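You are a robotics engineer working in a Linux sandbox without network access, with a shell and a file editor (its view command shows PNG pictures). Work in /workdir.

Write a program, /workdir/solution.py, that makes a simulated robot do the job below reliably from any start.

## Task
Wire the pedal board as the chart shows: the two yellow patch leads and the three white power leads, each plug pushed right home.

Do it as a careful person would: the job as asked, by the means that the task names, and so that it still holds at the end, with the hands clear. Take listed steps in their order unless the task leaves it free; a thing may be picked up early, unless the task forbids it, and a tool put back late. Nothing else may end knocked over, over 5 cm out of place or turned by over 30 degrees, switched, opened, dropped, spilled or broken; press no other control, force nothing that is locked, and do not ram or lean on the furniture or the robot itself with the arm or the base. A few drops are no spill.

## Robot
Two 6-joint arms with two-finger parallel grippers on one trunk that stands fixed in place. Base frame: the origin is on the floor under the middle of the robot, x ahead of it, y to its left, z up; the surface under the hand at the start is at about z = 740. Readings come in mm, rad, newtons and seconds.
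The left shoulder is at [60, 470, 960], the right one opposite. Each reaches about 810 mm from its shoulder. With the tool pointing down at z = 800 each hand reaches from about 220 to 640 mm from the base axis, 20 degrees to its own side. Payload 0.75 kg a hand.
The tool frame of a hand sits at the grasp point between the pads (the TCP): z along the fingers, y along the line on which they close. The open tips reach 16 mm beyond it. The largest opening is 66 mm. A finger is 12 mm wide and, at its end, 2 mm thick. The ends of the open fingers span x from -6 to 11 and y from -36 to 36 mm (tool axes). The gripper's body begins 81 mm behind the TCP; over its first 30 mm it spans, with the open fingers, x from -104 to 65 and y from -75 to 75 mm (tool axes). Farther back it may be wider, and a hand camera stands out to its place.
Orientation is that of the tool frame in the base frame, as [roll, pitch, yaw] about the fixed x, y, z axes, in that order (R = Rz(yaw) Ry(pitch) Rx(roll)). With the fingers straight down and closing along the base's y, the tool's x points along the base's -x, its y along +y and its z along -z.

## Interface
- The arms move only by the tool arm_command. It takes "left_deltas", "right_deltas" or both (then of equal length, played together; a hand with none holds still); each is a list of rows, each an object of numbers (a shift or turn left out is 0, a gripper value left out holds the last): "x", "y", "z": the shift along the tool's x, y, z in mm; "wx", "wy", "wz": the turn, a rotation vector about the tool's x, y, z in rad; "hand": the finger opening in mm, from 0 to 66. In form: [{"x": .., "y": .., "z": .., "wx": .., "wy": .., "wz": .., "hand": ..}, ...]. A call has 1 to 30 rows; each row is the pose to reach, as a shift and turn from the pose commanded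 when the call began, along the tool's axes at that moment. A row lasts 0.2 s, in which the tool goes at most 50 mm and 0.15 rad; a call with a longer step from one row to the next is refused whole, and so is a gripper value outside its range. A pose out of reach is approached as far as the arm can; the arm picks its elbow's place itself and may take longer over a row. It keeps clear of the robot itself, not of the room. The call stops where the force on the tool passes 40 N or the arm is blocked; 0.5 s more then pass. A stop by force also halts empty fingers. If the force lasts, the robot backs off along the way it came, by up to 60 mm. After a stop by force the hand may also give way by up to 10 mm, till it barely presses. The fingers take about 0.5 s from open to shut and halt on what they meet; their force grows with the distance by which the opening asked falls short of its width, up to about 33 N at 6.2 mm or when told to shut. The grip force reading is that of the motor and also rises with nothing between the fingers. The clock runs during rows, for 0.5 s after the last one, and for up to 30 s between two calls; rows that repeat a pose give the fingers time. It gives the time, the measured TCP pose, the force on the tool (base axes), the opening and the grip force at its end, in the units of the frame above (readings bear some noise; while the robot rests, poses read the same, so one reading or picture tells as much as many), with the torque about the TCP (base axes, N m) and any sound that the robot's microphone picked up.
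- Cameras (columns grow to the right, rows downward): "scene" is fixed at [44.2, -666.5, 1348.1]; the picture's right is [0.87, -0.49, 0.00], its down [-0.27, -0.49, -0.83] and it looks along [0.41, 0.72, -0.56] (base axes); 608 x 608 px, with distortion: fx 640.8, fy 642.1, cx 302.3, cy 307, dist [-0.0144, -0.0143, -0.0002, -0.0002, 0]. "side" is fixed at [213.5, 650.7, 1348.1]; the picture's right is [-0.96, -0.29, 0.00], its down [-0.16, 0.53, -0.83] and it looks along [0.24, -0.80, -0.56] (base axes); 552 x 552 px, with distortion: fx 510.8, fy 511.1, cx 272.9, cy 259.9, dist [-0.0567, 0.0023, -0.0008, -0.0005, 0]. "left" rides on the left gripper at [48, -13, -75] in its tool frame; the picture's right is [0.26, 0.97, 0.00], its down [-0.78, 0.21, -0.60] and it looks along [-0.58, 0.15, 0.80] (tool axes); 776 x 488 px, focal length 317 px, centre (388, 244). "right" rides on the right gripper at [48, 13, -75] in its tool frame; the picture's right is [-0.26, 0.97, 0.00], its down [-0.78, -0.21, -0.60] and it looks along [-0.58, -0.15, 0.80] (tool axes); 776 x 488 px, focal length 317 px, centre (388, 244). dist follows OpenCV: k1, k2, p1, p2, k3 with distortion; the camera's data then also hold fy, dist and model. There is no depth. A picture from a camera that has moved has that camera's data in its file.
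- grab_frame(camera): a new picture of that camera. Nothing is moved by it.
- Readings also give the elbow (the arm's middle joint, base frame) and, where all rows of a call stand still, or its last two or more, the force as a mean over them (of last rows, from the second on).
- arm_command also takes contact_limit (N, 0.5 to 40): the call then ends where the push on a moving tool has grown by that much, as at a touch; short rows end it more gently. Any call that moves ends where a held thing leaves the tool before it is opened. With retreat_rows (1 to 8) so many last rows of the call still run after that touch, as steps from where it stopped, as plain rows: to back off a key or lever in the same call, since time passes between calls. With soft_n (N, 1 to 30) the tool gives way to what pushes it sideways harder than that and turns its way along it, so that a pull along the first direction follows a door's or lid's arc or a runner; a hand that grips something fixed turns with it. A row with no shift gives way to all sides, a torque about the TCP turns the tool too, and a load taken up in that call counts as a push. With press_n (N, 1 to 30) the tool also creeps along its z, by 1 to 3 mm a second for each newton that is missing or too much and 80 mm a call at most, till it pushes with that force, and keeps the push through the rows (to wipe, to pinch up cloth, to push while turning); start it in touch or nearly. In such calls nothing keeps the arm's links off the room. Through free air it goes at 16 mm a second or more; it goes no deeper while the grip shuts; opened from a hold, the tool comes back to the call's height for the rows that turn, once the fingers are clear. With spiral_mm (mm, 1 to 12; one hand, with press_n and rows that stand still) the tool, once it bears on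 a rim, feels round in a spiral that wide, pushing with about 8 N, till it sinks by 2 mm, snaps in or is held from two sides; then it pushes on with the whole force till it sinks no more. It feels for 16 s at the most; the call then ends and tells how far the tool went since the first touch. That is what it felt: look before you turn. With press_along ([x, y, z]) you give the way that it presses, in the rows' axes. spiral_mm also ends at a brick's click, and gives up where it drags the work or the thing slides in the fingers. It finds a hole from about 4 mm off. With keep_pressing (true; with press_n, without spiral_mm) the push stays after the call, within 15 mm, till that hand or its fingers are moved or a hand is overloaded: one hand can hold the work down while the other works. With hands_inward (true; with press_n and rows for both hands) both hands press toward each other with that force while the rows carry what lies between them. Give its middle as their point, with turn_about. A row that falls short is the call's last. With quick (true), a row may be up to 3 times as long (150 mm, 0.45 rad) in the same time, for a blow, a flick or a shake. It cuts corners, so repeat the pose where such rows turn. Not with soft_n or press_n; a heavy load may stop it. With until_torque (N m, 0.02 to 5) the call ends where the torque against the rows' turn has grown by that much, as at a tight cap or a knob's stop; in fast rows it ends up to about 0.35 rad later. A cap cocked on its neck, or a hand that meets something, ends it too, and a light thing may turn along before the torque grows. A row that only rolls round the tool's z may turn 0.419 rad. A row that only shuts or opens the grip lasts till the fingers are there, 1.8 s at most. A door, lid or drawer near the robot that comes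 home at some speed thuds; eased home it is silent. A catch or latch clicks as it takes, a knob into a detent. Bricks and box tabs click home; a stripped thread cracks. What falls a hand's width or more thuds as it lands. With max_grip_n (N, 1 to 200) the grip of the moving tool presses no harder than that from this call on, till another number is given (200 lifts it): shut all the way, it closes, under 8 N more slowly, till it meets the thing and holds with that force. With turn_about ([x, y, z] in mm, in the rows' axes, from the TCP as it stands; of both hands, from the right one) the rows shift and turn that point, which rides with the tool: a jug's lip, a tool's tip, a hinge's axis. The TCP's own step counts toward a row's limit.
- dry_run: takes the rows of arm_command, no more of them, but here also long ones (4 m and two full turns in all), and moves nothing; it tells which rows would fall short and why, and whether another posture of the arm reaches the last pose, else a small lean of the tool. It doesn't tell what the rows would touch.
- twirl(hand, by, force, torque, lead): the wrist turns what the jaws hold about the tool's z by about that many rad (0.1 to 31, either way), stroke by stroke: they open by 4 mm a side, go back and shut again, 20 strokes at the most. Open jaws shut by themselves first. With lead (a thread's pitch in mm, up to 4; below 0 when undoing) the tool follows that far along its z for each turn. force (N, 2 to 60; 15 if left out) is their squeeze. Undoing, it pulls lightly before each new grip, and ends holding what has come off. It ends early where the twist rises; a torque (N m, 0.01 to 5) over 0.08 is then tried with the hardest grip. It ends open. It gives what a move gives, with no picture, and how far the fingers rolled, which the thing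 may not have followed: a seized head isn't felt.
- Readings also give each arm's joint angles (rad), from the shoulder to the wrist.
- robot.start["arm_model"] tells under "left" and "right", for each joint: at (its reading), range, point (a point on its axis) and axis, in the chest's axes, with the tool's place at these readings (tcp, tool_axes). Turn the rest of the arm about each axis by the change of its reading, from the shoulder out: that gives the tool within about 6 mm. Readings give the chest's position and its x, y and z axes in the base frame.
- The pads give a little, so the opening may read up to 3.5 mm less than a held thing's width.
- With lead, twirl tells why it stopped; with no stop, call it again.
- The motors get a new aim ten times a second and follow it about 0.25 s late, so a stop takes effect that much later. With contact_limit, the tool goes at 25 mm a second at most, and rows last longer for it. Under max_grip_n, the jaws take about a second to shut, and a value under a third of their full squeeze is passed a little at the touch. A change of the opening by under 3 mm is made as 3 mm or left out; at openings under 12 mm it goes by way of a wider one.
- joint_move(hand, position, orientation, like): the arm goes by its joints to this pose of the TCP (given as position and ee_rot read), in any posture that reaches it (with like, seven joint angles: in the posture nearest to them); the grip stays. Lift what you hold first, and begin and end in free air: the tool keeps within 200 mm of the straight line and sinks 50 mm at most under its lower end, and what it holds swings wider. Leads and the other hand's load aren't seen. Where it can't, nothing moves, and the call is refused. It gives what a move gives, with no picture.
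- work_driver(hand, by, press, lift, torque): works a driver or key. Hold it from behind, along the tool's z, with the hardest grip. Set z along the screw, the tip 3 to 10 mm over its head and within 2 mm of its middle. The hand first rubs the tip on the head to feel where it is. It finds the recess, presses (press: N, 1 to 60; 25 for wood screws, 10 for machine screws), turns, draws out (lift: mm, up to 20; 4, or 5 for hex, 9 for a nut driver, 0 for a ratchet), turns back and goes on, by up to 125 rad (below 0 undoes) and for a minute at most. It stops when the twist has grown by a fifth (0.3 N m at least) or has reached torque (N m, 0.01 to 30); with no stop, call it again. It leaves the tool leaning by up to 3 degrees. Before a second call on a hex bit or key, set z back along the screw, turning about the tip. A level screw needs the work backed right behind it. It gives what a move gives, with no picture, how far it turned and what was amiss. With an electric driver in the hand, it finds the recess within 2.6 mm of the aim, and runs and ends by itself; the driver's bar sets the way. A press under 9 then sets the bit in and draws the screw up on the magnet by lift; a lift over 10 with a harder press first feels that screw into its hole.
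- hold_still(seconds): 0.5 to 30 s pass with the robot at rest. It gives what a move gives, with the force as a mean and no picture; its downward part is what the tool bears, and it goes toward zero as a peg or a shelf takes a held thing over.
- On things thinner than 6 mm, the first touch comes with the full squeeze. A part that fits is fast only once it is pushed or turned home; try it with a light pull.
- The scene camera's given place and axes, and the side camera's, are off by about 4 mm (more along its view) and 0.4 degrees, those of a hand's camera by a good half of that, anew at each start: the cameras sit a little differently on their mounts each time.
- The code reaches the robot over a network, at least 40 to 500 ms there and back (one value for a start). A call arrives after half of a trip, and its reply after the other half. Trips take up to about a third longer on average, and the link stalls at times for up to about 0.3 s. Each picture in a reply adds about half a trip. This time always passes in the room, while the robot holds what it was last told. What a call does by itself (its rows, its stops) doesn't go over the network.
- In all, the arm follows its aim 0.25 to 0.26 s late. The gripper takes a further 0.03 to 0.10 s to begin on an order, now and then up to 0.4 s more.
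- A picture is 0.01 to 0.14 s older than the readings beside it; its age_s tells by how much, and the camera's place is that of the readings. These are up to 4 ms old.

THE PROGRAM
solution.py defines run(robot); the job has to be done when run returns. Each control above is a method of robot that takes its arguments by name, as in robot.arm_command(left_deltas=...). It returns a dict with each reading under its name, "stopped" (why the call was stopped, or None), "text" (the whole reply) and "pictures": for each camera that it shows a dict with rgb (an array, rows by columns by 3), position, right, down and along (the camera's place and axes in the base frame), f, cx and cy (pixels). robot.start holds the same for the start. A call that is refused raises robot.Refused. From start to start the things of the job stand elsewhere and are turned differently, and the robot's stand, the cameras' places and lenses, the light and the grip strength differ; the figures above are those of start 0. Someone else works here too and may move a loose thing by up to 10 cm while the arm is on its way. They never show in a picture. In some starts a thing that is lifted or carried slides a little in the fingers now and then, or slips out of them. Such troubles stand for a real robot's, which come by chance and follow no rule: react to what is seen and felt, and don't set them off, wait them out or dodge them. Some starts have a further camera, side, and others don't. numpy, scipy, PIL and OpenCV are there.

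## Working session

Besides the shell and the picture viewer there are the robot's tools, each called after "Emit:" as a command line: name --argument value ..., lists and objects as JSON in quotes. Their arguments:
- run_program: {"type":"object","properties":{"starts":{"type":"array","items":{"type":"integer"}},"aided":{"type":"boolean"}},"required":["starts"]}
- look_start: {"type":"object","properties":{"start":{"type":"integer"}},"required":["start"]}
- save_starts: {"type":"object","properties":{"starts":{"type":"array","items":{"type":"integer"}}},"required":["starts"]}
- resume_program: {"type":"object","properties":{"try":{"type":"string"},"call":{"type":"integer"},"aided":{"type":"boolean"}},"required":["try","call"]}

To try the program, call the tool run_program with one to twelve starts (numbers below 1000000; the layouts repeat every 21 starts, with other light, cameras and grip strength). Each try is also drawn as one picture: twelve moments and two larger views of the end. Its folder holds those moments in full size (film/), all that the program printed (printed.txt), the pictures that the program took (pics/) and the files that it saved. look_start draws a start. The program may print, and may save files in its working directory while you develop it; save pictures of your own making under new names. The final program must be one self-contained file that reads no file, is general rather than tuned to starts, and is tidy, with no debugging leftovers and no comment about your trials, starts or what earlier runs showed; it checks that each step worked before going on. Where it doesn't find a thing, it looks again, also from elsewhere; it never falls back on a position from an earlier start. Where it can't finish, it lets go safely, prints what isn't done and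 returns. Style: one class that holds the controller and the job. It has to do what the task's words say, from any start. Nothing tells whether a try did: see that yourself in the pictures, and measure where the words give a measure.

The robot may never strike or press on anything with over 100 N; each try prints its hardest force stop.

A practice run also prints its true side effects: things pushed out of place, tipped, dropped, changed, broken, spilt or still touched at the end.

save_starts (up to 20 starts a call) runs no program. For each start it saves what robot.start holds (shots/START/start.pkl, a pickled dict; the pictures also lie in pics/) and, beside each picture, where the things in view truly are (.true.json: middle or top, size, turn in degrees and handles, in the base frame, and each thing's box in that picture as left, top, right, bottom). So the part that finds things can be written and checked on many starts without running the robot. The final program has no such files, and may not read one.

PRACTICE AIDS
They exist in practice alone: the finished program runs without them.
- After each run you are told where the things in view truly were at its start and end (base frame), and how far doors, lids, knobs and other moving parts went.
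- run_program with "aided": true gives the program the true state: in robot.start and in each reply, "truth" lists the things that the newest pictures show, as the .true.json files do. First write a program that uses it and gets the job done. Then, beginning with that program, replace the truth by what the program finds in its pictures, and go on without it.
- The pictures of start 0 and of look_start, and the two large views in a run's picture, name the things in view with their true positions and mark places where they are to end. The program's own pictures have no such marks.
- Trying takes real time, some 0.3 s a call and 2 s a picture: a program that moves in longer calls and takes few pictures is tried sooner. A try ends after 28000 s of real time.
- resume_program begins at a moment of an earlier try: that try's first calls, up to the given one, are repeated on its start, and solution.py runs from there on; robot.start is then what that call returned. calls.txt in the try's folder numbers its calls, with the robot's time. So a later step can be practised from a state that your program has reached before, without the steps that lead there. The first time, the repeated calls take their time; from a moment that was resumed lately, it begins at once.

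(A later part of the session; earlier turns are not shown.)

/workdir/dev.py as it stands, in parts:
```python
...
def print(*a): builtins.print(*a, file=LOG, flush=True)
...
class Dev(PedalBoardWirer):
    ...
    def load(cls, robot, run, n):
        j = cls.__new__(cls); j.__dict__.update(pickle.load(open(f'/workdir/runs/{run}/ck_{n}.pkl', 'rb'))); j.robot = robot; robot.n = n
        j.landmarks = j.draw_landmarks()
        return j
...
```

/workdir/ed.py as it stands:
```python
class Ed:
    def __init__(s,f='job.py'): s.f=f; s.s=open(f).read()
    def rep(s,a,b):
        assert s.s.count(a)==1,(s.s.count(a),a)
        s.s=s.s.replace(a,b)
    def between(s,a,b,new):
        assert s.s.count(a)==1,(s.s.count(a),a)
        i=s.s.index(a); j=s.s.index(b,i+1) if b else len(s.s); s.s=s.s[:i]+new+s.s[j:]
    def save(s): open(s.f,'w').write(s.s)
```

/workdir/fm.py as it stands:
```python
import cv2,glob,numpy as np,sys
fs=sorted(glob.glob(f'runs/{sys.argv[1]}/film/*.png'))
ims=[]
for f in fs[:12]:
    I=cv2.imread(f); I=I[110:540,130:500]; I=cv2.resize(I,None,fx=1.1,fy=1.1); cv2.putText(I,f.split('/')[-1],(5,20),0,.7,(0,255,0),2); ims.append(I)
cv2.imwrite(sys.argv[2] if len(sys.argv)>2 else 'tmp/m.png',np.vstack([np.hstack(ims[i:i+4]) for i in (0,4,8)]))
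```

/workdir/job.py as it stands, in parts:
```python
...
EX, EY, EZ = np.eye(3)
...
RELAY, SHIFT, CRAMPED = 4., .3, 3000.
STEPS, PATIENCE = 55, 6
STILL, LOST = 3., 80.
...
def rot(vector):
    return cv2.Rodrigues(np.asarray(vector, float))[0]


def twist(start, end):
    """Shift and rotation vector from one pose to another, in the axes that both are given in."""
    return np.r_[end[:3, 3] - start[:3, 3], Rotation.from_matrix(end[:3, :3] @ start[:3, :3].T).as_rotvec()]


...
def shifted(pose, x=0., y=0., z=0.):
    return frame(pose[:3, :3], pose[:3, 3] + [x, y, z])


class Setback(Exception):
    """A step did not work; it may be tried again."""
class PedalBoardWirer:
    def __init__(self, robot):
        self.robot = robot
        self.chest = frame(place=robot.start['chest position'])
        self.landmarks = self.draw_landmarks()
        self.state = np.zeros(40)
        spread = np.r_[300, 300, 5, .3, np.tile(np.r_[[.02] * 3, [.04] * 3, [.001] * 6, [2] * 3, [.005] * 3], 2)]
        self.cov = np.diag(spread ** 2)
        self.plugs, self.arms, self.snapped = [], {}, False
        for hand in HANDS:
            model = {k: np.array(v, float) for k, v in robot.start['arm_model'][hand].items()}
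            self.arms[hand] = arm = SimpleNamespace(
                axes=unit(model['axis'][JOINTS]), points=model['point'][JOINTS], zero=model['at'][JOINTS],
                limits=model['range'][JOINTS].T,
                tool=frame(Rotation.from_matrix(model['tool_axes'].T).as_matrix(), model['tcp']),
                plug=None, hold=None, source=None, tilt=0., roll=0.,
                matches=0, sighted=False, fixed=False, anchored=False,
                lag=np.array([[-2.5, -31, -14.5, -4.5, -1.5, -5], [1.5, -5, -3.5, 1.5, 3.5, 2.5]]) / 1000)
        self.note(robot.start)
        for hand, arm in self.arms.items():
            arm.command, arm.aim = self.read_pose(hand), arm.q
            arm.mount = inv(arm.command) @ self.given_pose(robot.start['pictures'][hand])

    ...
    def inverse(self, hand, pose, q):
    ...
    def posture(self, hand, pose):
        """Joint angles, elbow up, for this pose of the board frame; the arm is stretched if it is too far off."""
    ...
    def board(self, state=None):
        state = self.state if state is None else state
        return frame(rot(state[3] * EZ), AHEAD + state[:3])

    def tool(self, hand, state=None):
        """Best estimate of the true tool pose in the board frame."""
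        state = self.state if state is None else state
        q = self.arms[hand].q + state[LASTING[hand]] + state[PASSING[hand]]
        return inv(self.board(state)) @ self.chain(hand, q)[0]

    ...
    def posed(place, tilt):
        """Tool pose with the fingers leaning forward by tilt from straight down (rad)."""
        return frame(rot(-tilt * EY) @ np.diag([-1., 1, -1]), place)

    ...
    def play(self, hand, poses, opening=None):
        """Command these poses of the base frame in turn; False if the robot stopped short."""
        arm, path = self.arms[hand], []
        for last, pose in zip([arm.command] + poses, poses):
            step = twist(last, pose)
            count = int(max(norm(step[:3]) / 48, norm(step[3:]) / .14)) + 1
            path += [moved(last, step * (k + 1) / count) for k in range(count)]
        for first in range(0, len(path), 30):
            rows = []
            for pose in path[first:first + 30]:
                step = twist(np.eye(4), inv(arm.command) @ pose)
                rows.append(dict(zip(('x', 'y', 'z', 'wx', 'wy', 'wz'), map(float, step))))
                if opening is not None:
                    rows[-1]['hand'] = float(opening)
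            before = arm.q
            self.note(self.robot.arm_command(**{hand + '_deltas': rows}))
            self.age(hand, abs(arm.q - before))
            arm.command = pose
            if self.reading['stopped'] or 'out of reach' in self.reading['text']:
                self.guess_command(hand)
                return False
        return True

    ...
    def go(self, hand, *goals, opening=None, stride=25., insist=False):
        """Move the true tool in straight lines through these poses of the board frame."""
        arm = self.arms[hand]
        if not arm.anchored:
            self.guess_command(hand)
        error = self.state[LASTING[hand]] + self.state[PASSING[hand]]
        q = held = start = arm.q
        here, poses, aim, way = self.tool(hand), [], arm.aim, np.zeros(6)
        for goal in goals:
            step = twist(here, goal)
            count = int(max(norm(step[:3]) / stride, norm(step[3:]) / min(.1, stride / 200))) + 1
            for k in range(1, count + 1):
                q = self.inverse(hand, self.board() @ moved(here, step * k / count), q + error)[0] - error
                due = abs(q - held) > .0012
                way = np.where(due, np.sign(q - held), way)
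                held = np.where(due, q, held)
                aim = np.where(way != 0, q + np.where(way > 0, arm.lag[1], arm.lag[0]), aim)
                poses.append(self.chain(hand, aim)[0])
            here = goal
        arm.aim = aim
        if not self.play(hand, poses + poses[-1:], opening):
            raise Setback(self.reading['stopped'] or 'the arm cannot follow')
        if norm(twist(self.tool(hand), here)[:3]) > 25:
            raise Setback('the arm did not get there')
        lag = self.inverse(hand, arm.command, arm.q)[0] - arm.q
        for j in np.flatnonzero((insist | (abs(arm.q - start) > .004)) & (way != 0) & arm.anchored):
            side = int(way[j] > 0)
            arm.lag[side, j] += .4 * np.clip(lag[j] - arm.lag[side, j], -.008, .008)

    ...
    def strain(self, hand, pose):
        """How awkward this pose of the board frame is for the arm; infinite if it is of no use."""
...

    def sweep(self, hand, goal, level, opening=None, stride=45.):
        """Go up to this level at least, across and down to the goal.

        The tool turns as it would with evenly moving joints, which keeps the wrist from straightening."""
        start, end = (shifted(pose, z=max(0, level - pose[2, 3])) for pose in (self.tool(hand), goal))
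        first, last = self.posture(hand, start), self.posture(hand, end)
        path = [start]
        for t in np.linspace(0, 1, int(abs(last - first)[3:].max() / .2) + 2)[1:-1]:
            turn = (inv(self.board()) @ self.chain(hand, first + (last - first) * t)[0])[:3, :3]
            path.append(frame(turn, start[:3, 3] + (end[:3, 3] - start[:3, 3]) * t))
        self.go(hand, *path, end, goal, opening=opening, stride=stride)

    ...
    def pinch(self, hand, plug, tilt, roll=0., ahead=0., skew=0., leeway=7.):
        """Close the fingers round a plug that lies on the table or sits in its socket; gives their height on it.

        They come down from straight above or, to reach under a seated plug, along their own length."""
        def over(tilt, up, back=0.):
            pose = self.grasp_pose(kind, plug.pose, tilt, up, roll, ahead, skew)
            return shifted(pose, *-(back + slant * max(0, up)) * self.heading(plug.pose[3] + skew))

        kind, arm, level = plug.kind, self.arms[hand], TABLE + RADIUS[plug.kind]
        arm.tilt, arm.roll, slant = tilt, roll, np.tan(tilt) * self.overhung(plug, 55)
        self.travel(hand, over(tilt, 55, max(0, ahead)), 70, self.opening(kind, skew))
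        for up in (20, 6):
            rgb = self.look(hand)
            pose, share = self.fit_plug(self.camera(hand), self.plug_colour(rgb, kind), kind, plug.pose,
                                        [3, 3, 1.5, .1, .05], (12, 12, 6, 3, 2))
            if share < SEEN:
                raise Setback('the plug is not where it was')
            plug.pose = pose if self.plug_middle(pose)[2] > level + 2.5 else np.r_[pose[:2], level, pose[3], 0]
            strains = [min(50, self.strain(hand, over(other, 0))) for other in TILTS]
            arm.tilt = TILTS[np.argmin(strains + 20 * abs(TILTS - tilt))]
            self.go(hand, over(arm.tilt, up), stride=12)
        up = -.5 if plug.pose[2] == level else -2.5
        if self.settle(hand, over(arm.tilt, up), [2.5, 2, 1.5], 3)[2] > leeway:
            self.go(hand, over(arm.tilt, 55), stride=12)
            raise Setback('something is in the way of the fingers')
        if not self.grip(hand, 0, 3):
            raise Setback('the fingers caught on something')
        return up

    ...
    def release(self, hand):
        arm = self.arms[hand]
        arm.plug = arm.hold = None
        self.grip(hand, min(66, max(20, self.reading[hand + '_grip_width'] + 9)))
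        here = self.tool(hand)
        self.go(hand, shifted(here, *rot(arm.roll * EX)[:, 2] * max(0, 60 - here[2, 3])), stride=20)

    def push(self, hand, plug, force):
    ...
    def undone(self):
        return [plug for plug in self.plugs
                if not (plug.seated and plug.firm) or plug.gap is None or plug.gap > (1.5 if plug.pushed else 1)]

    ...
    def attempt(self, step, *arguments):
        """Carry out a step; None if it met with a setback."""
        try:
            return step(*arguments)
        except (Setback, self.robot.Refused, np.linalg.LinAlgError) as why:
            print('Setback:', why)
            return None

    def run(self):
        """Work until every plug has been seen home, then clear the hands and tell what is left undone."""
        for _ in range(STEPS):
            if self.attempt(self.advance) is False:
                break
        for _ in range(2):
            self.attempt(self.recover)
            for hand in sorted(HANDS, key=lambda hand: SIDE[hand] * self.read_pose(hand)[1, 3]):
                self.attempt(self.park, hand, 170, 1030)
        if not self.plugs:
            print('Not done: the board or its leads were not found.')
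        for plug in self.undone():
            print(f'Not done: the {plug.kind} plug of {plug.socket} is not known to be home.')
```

```bash
cd /workdir; for s in 589 600; do echo "== $s"; grep -v "^      F\|^     fit\|^    look\|^! TEXT\|^      at\|^     seen\|forecast\|^Setback: stopped" runs/039_start$s/log.txt | cut -c1-165 | awk '/! STOP/{n++} n<4' | tail -22; done; python3 fm.py 039_start600 tmp/a.png
```

```text
== 589
   picked -0.8 pitch 0 tilt 40 302 [-79.7 -28.2 -29.2]  F [-1.2 1.6 3.8] w 9.7 29.6
 PUSH True snap True n 7 max 16 roll 0 q [0.87 0.72 1.54 -0.94 0.59 1.49] 318 [9.6 0.1 -0.6] [-0.2 -0.2] F [-6.4 -4.7 4.1] w 9.7 28.7
  loose w[-16 -176 343]>65 w[-92 -266 323]>-195 w[-16 16 4]>25
WIRE 322 POWER 18 V 25.0 real 1394
  clutter 324 0 pin 0
 PICK 324 left tilt 40 SKEW -25 at [-16 16 4]
   shut 334 miss [-2.6 -2.5 0.9] F [-6 6 7] w 23.9 -> 9.7 [-4 4 5]
   picked 0.3 pitch 0 tilt 40 335 [-69.3 15.3 -28.1]  F [2.2 -5.9 -3.7] w 9.7 29.2
 PUSH True snap True n 6 max 13 roll 0 q [1.04 1.03 0.92 -0.79 1.02 1.50] 349 [9.3 -0.4 0.3] [0.5 -0.1] F [-5.4 8.7 3.9] w 9.7 29.3
  loose w[-16 -176 343]>65 w[-92 -266 323]>-195
WIRE 351 POWER 12 V 65.0 real 1526
  clutter 354 0 pin 0
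 PICK 354 right tilt 50 at [-15 -176 344]
   shut 362 miss [0.1 1.9 0.6] F [-4 -2 4] w 18.7 -> 9.7 [-2 1 0]
   picked 0.9 pitch 0 tilt 50 362 [-32.2 -165.9 -28.5]  F [-1.6 1.3 0.5] w 9.7 29.0
! STOP 364 stopped in row 4 (right hand): the force on the tool passed its limit at 40 N (the readings are from after the stop); the commanded pose is now the measur
! SETBACK 364 ['approach', 'travel', 'sweep', 'go', 'go']
 LAY 365 [-39.0 -176.0 -40.5 6.0 0.0]
! STOP 369 stopped in row 5 (right hand): the force on the tool passed its limit at 40 N (the readings are from after the stop); the commanded pose is now the measur
! SETBACK 369 ['lay', 'lay', 'release', 'go', 'go']
! STOP 371 stopped in row 5 (right hand): the force on the tool passed its limit at 40 N (the readings are from after the stop); the commanded pose is now the measur
! SETBACK 371 ['advance', 'recover', 'release', 'go', 'go']
== 600
 PICK 207 left tilt 30 at [-133 130 68]
   shut 214 miss [0.2 -0.7 -0.5] F [-0 -1 3] w 21.9 -> 12.6 [-1 1 5]
   picked -1.0 pitch 0 tilt 30 214 [-138.7 114.7 -28.9]  F [-0.8 1.2 5.3] w 12.6 32.6
 PUSH True snap True n 13 max 19 roll 0 q [0.75 0.69 1.53 -0.61 0.63 1.31] 235 [31.8 0.4 -0.8] [0.4 -0.2] F [-4.8 2.8 4.1] w 12.6 32.7
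  loose w[-17 205 7]>195 w[-41 246 39]>105 w[-64 14 11]>25 w[-17 -52 7]>-65 w[-21 -174 11]>65 w[-49 -268 -0]>-195
WIRE 242 POWER 9 V 105.0 real 964
  clutter 244 0 pin 0
 PICK 244 left tilt 40 at [-41 245 38]
   shut 251 miss [0.1 -1.3 1.0] F [0 -0 3] w 18.6 -> 9.6 [0 0 2]
   picked 0.5 pitch 0 tilt 40 251 [-56.3 232.0 -27.9]  F [0.0 0.0 2.5] w 9.6 33.1
 PUSH True snap True n 7 max 10 roll 0 q [0.87 0.77 1.44 -0.88 0.67 1.62] 267 [9.4 -0.0 -0.5] [0.1 -0.1] F [-5.9 6.5 4.8] w 9.6 32.9
  loose w[-34 176 43]>195 w[-64 14 11]>25 w[-17 -51 6]>-65 w[-21 -174 11]>65 w[-49 -268 -0]>-195
WIRE 271 FUZZ 9 V 195.0 real 1074
  clutter 273 50 pin 0
! SLIDE 273 FUZZ 9 V at [-34 176 43] site 10 skew 0 by [-35 1] tilt 50 strain 4.4 cpu 3.7
   shut 282 miss [-1.5 -3.5 1.0] F [-2 -2 4] w 18.6 -> 9.6 [-2 -0 6]
! STOP 285 stopped in row 5 (left hand): the force on the tool passed its limit at 40 N (the readings are from after the stop); the commanded pose is now the measure
! SETBACK 285 ['wire', 'slide_out', 'release', 'go', 'go']
! STOP 287 stopped in row 5 (left hand): the force on the tool passed its limit at 40 N (the readings are from after the stop); the commanded pose is now the measure
! SETBACK 287 ['advance', 'recover', 'release', 'go', 'go']
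! STOP 289 stopped in row 5 (left hand): the force on the tool passed its limit at 40 N (the readings are from after the stop); the commanded pose is now the measure
! SETBACK 289 ['advance', 'recover', 'release', 'go', 'go']
```

View /workdir/tmp/a.png

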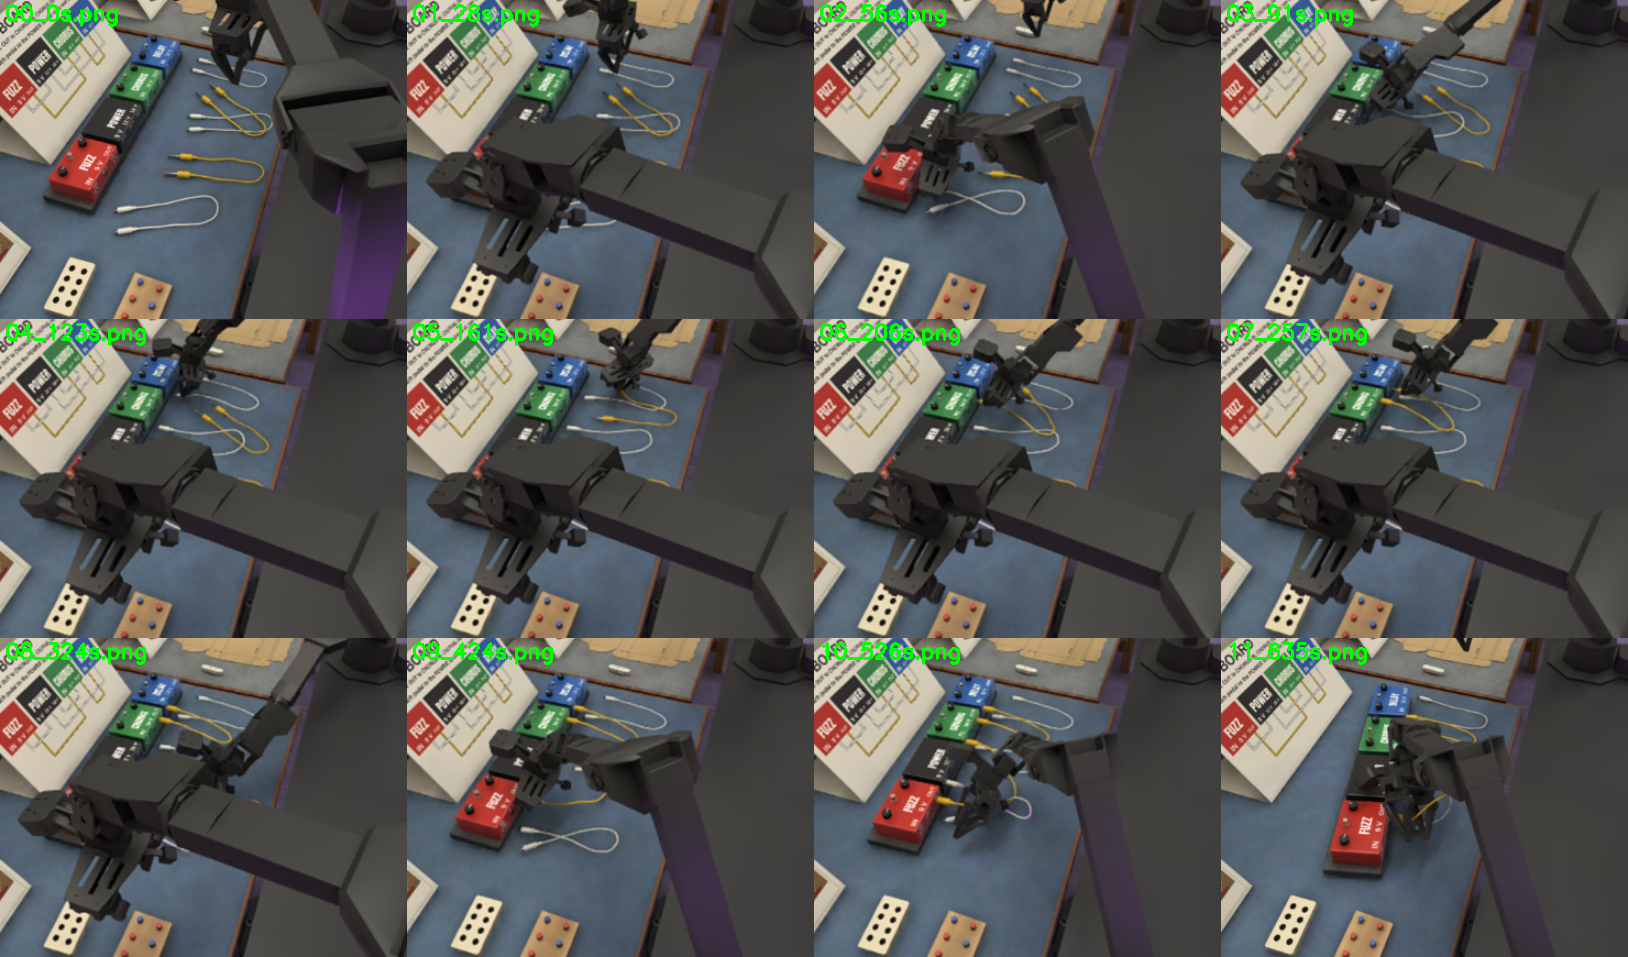

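```bash
cd /workdir && for d in runs/039_*; do case $d in *589|*600) continue;; esac; echo "== $d"; sed -n '/^! PROVOKED/,$p' $d/log.txt | grep -A1 "SKEW\|^! SLIDE\|^! SETB\|^RESEAT" | grep -v "^--\|look\|^Setback: xx" | sed 's/! SETBACK/!S/; s/! SLIDE/SL/; s/ cpu.*//' | cut -c1-120; done | head -120
```

```text
== runs/039_start588
SL 268 POWER 9 V at [-51 188 10] site -19 skew 0 by [-25 -4] tilt 0 strain 0.0
== runs/039_start590
SL 66 CHORUS OUT at [-153 -104 -4] site 10 skew 0 by [47 22] tilt 0 strain 0.0
SL 82 CHORUS OUT at [-116 -79 -2] site 10 skew 0 by [45 -2] tilt 0 strain 0.0
SL 100 CHORUS OUT at [-82 -75 350] site 0 skew -45 by [44 -8] tilt 0 strain 5.5
SL 280 CHORUS 18 V at [-10 -40 -1] site -19 skew 0 by [-45 1] tilt 50 strain 0.9
!S 338 ['advance', 'wire', 'wire', 'approach', 'see_hold']
Setback: the plug sits badly in the fingers
SL 355 POWER 18 V at [-44 29 14] site 10 skew 0 by [-6 24] tilt 20 strain 0.5
SL 395 POWER 9 V at [-41 201 24] site -19 skew 0 by [-10 23] tilt 10 strain 0.2
SL 409 POWER 9 V at [-51 225 23] site -19 skew 0 by [-10 23] tilt 0 strain 0.0
SL 423 POWER 9 V at [-56 250 28] site 10 skew 0 by [-12 22] tilt 0 strain 0.0
 PICK 467 left tilt 50 SKEW -25 at [-49 190 58]
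!S 482 ['advance', 'wire', 'wire', 'insert', 'see_hold']
Setback: the plug sits badly in the fingers
!S 500 ['wire', 'wire', 'pick', 'pick', 'pinch']
Setback: something is in the way of the fingers
SL 506 FUZZ 9 V at [-15 166 350] site -10 skew 0 by [-25 4] tilt 30 strain 4.2
== runs/039_start591
SL 113 CHORUS OUT at [-77 -57 37] site -19 skew 0 by [15 -20] tilt 0 strain 0.0
SL 206 FUZZ OUT at [-88 151 45] site -10 skew 0 by [-0 -35] tilt 0 strain 0.0
SL 332 POWER 9 V at [-20 156 10] site 0 skew 0 by [-49 17] tilt 40 strain 4.2
SL 429 POWER 12 V at [-107 -142 40] site 10 skew 0 by [19 16] tilt 0 strain 0.0
== runs/039_start592
SL 106 CHORUS OUT at [-141 -107 37] site -19 skew 0 by [15 -20] tilt 0 strain 0.0
SL 122 CHORUS OUT at [-128 -95 64] site -10 skew 0 by [12 -33] tilt 0 strain 0.0
SL 138 CHORUS OUT at [-116 -88 67] site -10 skew 0 by [23 -10] tilt 0 strain 0.0
SL 202 FUZZ OUT at [-142 108 4] site 0 skew 0 by [47 -21] tilt 0 strain 0.0
SL 218 CHORUS IN at [-127 52 3] site -19 skew 0 by [1 -25] tilt 0 strain 0.0
SL 236 CHORUS IN at [-120 33 353] site 10 skew 0 by [-3 -25] tilt 0 strain 0.0
SL 300 FUZZ OUT at [-102 93 38] site 0 skew 0 by [51 8] tilt 0 strain 0.0
SL 320 FUZZ OUT at [-51 99 39] site 0 skew 0 by [-35 4] tilt 0 strain 0.0
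SL 393 CHORUS 18 V at [-50 -15 47] site -10 skew 0 by [-35 -2] tilt 20 strain 0.3
SL 409 CHORUS 18 V at [-74 -16 48] site -10 skew 0 by [2 -35] tilt 0 strain 0.0
 PICK 452 left tilt 50 SKEW -25 at [-34 12 24]
 PICK 482 left tilt 0 SKEW 45 at [-6 289 91]
== runs/039_start593
== runs/039_start594
SL 116 CHORUS OUT at [-100 -53 33] site -19 skew 0 by [-7 -35] tilt 0 strain 0.0
SL 168 FUZZ OUT at [-165 168 20] site -10 skew 0 by [9 -23] tilt 0 strain 0.0
!S 269 ['wire', 'wire', 'pick', 'pick', 'pinch']
Setback: something is in the way of the fingers
SL 275 POWER 9 V at [-13 170 10] site -19 skew 0 by [-44 -8] tilt 50 strain 0.9
SL 351 FUZZ 9 V at [-66 115 325] site -10 skew 0 by [-51 5] tilt 0 strain 0.0
SL 393 POWER 9 V at [-23 157 303] site -10 skew 45 by [-35 7] tilt 50 strain 9.9
SL 411 POWER 9 V at [-9 160 317] site -10 skew 45 by [-35 -1] tilt 50 strain 9.9
!S 444 ['wire', 'wire', 'pick', 'pick', 'check_grip']
Setback: the fingers do not hold the plug alone
SL 458 POWER 9 V at [-97 219 155] site 0 skew 25 by [10 23] tilt 0 strain 3.1
!S 461 ['advance', 'wire', 'wire', 'slide_out', 'pinch']
Setback: the plug is not where it was
SL 539 POWER 9 V at [-7 151 310] site -19 skew 45 by [-35 3] tilt 50 strain 9.9
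RESEAT 557 FUZZ OUT 1.4095085474128903
 PICK 557 left tilt 40 at [-1 155 0]
SL 576 POWER 9 V at [-96 223 151] site 0 skew -45 by [12 22] tilt 0 strain 5.5
 PICK 593 left tilt 30 SKEW 45 at [-37 137 293]
== runs/039_start595
SL 177 CHORUS IN at [-143 27 310] site 0 skew 0 by [19 16] tilt 0 strain 0.0
SL 193 CHORUS IN at [-124 36 297] site 0 skew 0 by [11 34] tilt 0 strain 0.0
 PICK 251 left tilt 40 SKEW -45 at [-9 175 3]
 PICK 287 left tilt 40 SKEW 25 at [-44 113 335]
 PICK 315 right tilt 50 SKEW 25 at [-20 -47 -2]
SL 352 POWER 18 V at [-68 14 20] site 10 skew 0 by [-9 23] tilt 0 strain 0.0
== runs/039_start596
SL 131 CHORUS OUT at [-105 -64 30] site 0 skew 0 by [13 -22] tilt 0 strain 0.0
SL 153 CHORUS OUT at [-89 -69 36] site -19 skew 0 by [15 -20] tilt 0 strain 0.0
SL 293 CHORUS 18 V at [-18 -33 20] site -19 skew 0 by [-24 -8] tilt 50 strain 0.9
SL 424 POWER 12 V at [-89 -170 30] site -10 skew 0 by [13 -22] tilt 0 strain 0.0
== runs/039_start597
SL 71 DELAY IN at [-102 -203 21] site -19 skew 0 by [9 -23] tilt 0 strain 0.0
SL 294 POWER 9 V at [-45 168 22] site -19 skew 0 by [-51 6] tilt 10 strain 0.3
!S 298 ['advance', 'wire', 'wire', 'slide_out', 'pinch']
Setback: the plug is not where it was
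SL 304 POWER 9 V at [-45 167 22] site -19 skew 0 by [-51 6] tilt 10 strain 0.3
 PICK 376 left tilt 40 SKEW 25 at [-8 -205 336]
== runs/039_start598
SL 109 DELAY IN at [-69 -170 354] site 10 skew 0 by [3 25] tilt 10 strain 0.2
RESEAT 248 FUZZ OUT 11.573223945737835
 PICK 248 left tilt 30 at [-12 155 0]
SL 302 POWER 9 V at [-46 153 44] site -19 skew 0 by [17 -18] tilt 0 strain 0.0
SL 348 CHORUS 18 V at [-26 -34 22] site -10 skew 0 by [-51 7] tilt 40 strain 0.7
SL 395 POWER 18 V at [-119 40 42] site -19 skew 0 by [-33 -30] tilt 0 strain 0.0
SL 442 POWER 12 V at [-99 -208 324] site -19 skew 0 by [-15 -20] tilt 0 strain 0.0
SL 456 POWER 12 V at [-115 -237 312] site 10 skew 0 by [17 -19] tilt 0 strain 0.0
!S 510 ['wire', 'wire', 'pick', 'pick', 'pinch']
Setback: something is in the way of the fingers
```

```bash
cd /workdir && python3 - <<'EOF'
import pickle, glob, numpy as np
from job import *
np.set_printoptions(precision=2, suppress=True, linewidth=200)
j = PedalBoardWirer.__new__(PedalBoardWirer); j.__dict__.update(pickle.load(open(sorted(glob.glob('runs/039_start597/ck_*.pkl'))[0],'rb')))
print(j.arms['left'].limits, j.board()[:3,3])
for y in (250, 150, 0, -150):
  for x in (-110, -170):
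    for t in (30, 50):
        p = j.posed([x, y, 15], np.radians(t)); q = j.posture('left', p)
        print(x, y, t, q, round(j.strain('left', p), 1), round(j.inverse('left', j.board() @ p, q)[1], 1))
Q = []
for d in glob.glob('runs/03[79]_*'):
    Q += [o['go']['q'] for n, name, kw, o in pickle.load(open(d + '/log.pkl', 'rb')) if 'go' in o]
Q = np.array(Q); print(Q.min(0), Q.max(0))
EOF
```

```text
[[-3.05 -1.82  0.03 -3.05 -1.83 -3.05]
 [ 3.05  1.22  3.11  3.05  2.2   3.05]] [497.33 169.46 788.  ]
-110 250 30 [ 0.19  0.17  2.52 -2.28  0.1   2.42] inf 0.0
-110 250 50 [ 0.23  0.3   2.7  -2.92  0.74  3.1 ] inf 9.2
-170 250 30 [ 0.24  0.05  2.73 -2.55  0.18  2.73] inf 0.0
-170 250 50 [ 0.32  0.28  2.9  -2.86  0.91  3.16] inf 20.1
-110 150 30 [ 0.56  0.23  2.4  -1.4   0.26  1.85] inf 0.0
-110 150 50 [ 0.67  0.34  2.56 -2.34  0.69  2.91] inf 0.0
-170 150 30 [ 0.69  0.13  2.58 -1.58  0.31  2.17] 0.5 0.0
-170 150 50 [ 0.87  0.3   2.71 -2.21  0.79  3.01] inf 0.0
-110 0 30 [ 0.91  0.43  2.02 -0.9   0.52  1.64] 0.0 0.0
-110 0 50 [ 1.03  0.5   2.14 -1.65  0.7   2.47] 0.0 0.0
-170 0 30 [ 1.05  0.36  2.16 -0.97  0.54  1.85] 0.0 0.0
-170 0 50 [ 1.2   0.45  2.25 -1.57  0.78  2.56] 0.0 0.0
-110 -150 30 [ 1.11  0.74  1.41 -0.64  0.83  1.48] 0.0 0.0
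-110 -150 50 [ 1.2   0.77  1.54 -1.2   0.86  2.02] 0.0 0.0
-170 -150 30 [ 1.22  0.67  1.56 -0.68  0.83  1.63] 0.0 0.0
-170 -150 50 [ 1.33  0.72  1.64 -1.18  0.92  2.13] 0.0 0.0
[ 0.12 -0.25  0.31 -2.18  0.21 -2.56] [1.31 1.22 2.43 2.11 1.85 2.83]
```

```bash
cd /workdir && cat > e16.py <<'EOF'
from ed import Ed
e = Ed('job.py')
e.rep("STEPS, PATIENCE = 55, 6", "STEPS, STOPS, PATIENCE = 55, 7, 6")
e.rep("""self.plugs, self.arms, self.snapped = [], {}, False""", """self.plugs, self.arms, self.snapped, self.stops = [], {}, False, 0""")
e.rep("""fixed=False, anchored=False,""", """fixed=False, anchored=False, caught=False,""")
e.rep("""            if self.reading['stopped'] or 'out of reach' in self.reading['text']:
""", """            self.stops += 'force' in str(self.reading['stopped'])
            if self.reading['stopped'] or 'out of reach' in self.reading['text']:
""")
e.rep("""        arm.aim = aim
        if not self.play(hand, poses + poses[-1:], opening):
            raise Setback(self.reading['stopped'] or 'the arm cannot follow')
        if norm(twist(self.tool(hand), here)[:3]) > 25:
            raise Setback('the arm did not get there')
""", """        arm.aim = aim
        played = self.play(hand, poses + poses[-1:], opening)
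        arm.caught = not played or norm(twist(self.tool(hand), here)[:3]) > 25
        if arm.caught:
            raise Setback(self.reading['stopped'] or 'the arm did not get there')
""")
e.rep("""    def sweep(self, hand, goal, level""", '''    def backed_out(self, hand, level):
        """The pose from which to lift the hand. Its fingers may lie under a seated lead, so there, or if it was
        caught, it first leaves along their length as far as the arm allows."""
        here = self.tool(hand)
        near = here[0, 3] > -110 and any(plug.seated and abs(plug.pose[1] - here[1, 3]) < 70 for plug in self.plugs)
        way = max(60 * self.arms[hand].caught, near * (here[2, 3] - min(level, 15)) / here[2, 2])
        poses = [shifted(here, *-way * share * here[:3, 2]) for share in (1, .75, .5, .25)]
        return next((pose for pose in poses if self.strain(hand, pose) < np.inf), here)

    def sweep(self, hand, goal, level''')
e.rep("""        start, end = (shifted(pose, z=max(0, level - pose[2, 3])) for pose in (self.tool(hand), goal))
        first, last = self.posture(hand, start), self.posture(hand, end)
        path = [start]
""", """        out = self.backed_out(hand, level)
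        start, end = (shifted(pose, z=max(0, level - pose[2, 3])) for pose in (out, goal))
        first, last = self.posture(hand, start), self.posture(hand, end)
        path = [out, start]
""")
e.rep("""        here = self.tool(hand)
        self.go(hand, shifted(here, *rot(arm.roll * EX)[:, 2] * max(0, 60 - here[2, 3])), stride=20)
""", """        out = self.backed_out(hand, 60)
        self.go(hand, out, shifted(out, *rot(arm.roll * EX)[:, 2] * max(0, 60 - out[2, 3])), stride=20)
""")
e.rep("""            self.go(hand, over(arm.tilt, 55), stride=12)
""", "")
e.rep("""            if self.attempt(self.advance) is False:
""", """            if self.stops >= STOPS or self.attempt(self.advance) is False:
""")
e.rep('''"""Work until every plug has been seen home, then clear the hands and tell what is left undone."""''',
      '''"""Work until every plug has been seen home or the arms keep snagging; clear the hands, tell what is left."""''')
e.save()
EOF
python3 e16.py; awk 'length>120' job.py; grep -n "def release" -A8 job.py; grep "^! STOP" runs/039_start600/log.txt | cut -c1-110 | sed 's/[0-9]\+/N/g' | sort | uniq -c; grep -h "^! STOP" runs/0[23]*/log.txt | sed 's/[0-9]\+/N/g' | cut -c1-100 | sort | uniq -c; ls runs/039_start600/ck_* runs/039_start589/ck_* | xargs -n1 basename | tr '\n' ' '
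```

```text
1165:    def release(self, hand):
1166-        arm = self.arms[hand]
1167-        arm.plug = arm.hold = None
1168-        self.grip(hand, min(66, max(20, self.reading[hand + '_grip_width'] + 9)))
1169-        out = self.backed_out(hand, 60)
1170-        self.go(hand, out, shifted(out, *rot(arm.roll * EX)[:, 2] * max(0, 60 - out[2, 3])), stride=20)
1171-
1172-    def push(self, hand, plug, force):
1173-        """Push along the plug, harder whenever it stops, until it snaps home; False if it does not enter.
     47 ! STOP N stopped in row N (left hand): the force on the tool passed its limit at N N (the readings are from
     60 ! STOP N stopped in row N (left hand): the force on the tool passed its limit at N N (the readings a
      2 ! STOP N stopped in row N (left hand): the held thing left the tool; the commanded pose is now the m
      2 ! STOP N stopped in row N (right hand): the arm was blocked (hand on something outside); the command
      2 ! STOP N stopped in row N (right hand): the arm was blocked; the commanded pose is now the measured 
     44 ! STOP N stopped in row N (right hand): the force on the tool passed its limit at N N (the readings 
ck_102.pkl ck_137.pkl ck_179.pkl ck_219.pkl ck_249.pkl ck_264.pkl ck_290.pkl ck_322.pkl ck_351.pkl ck_64.pkl ck_121.pkl ck_163.pkl ck_204.pkl ck_242.pkl ck_271.pkl ck_69.pkl ck_87.pkl 
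```

```bash
cd /workdir && python3 - <<'EOF'
from ed import Ed
e = Ed('job.py')
e.rep("""self.stops += 'force' in str(self.reading['stopped'])""", """self.stops += any(word in str(self.reading['stopped']) for word in ('force', 'blocked'))""")
e.rep('''        """The pose from which to lift the hand. Its fingers may lie under a seated lead, so there, or if it was
        caught, it first leaves along their length as far as the arm allows."""''',
'''        """The pose from which to lift the hand to this level.

        By a seated lead, which its fingers may lie under, or when it was caught, it first leaves along their length."""''')
e.save()
EOF
awk 'length>120' job.py; cat job.py dev.py exp5.py > solution.py; python3 -c "import ast;ast.parse(open('solution.py').read())"
```

```text
(no output)
```

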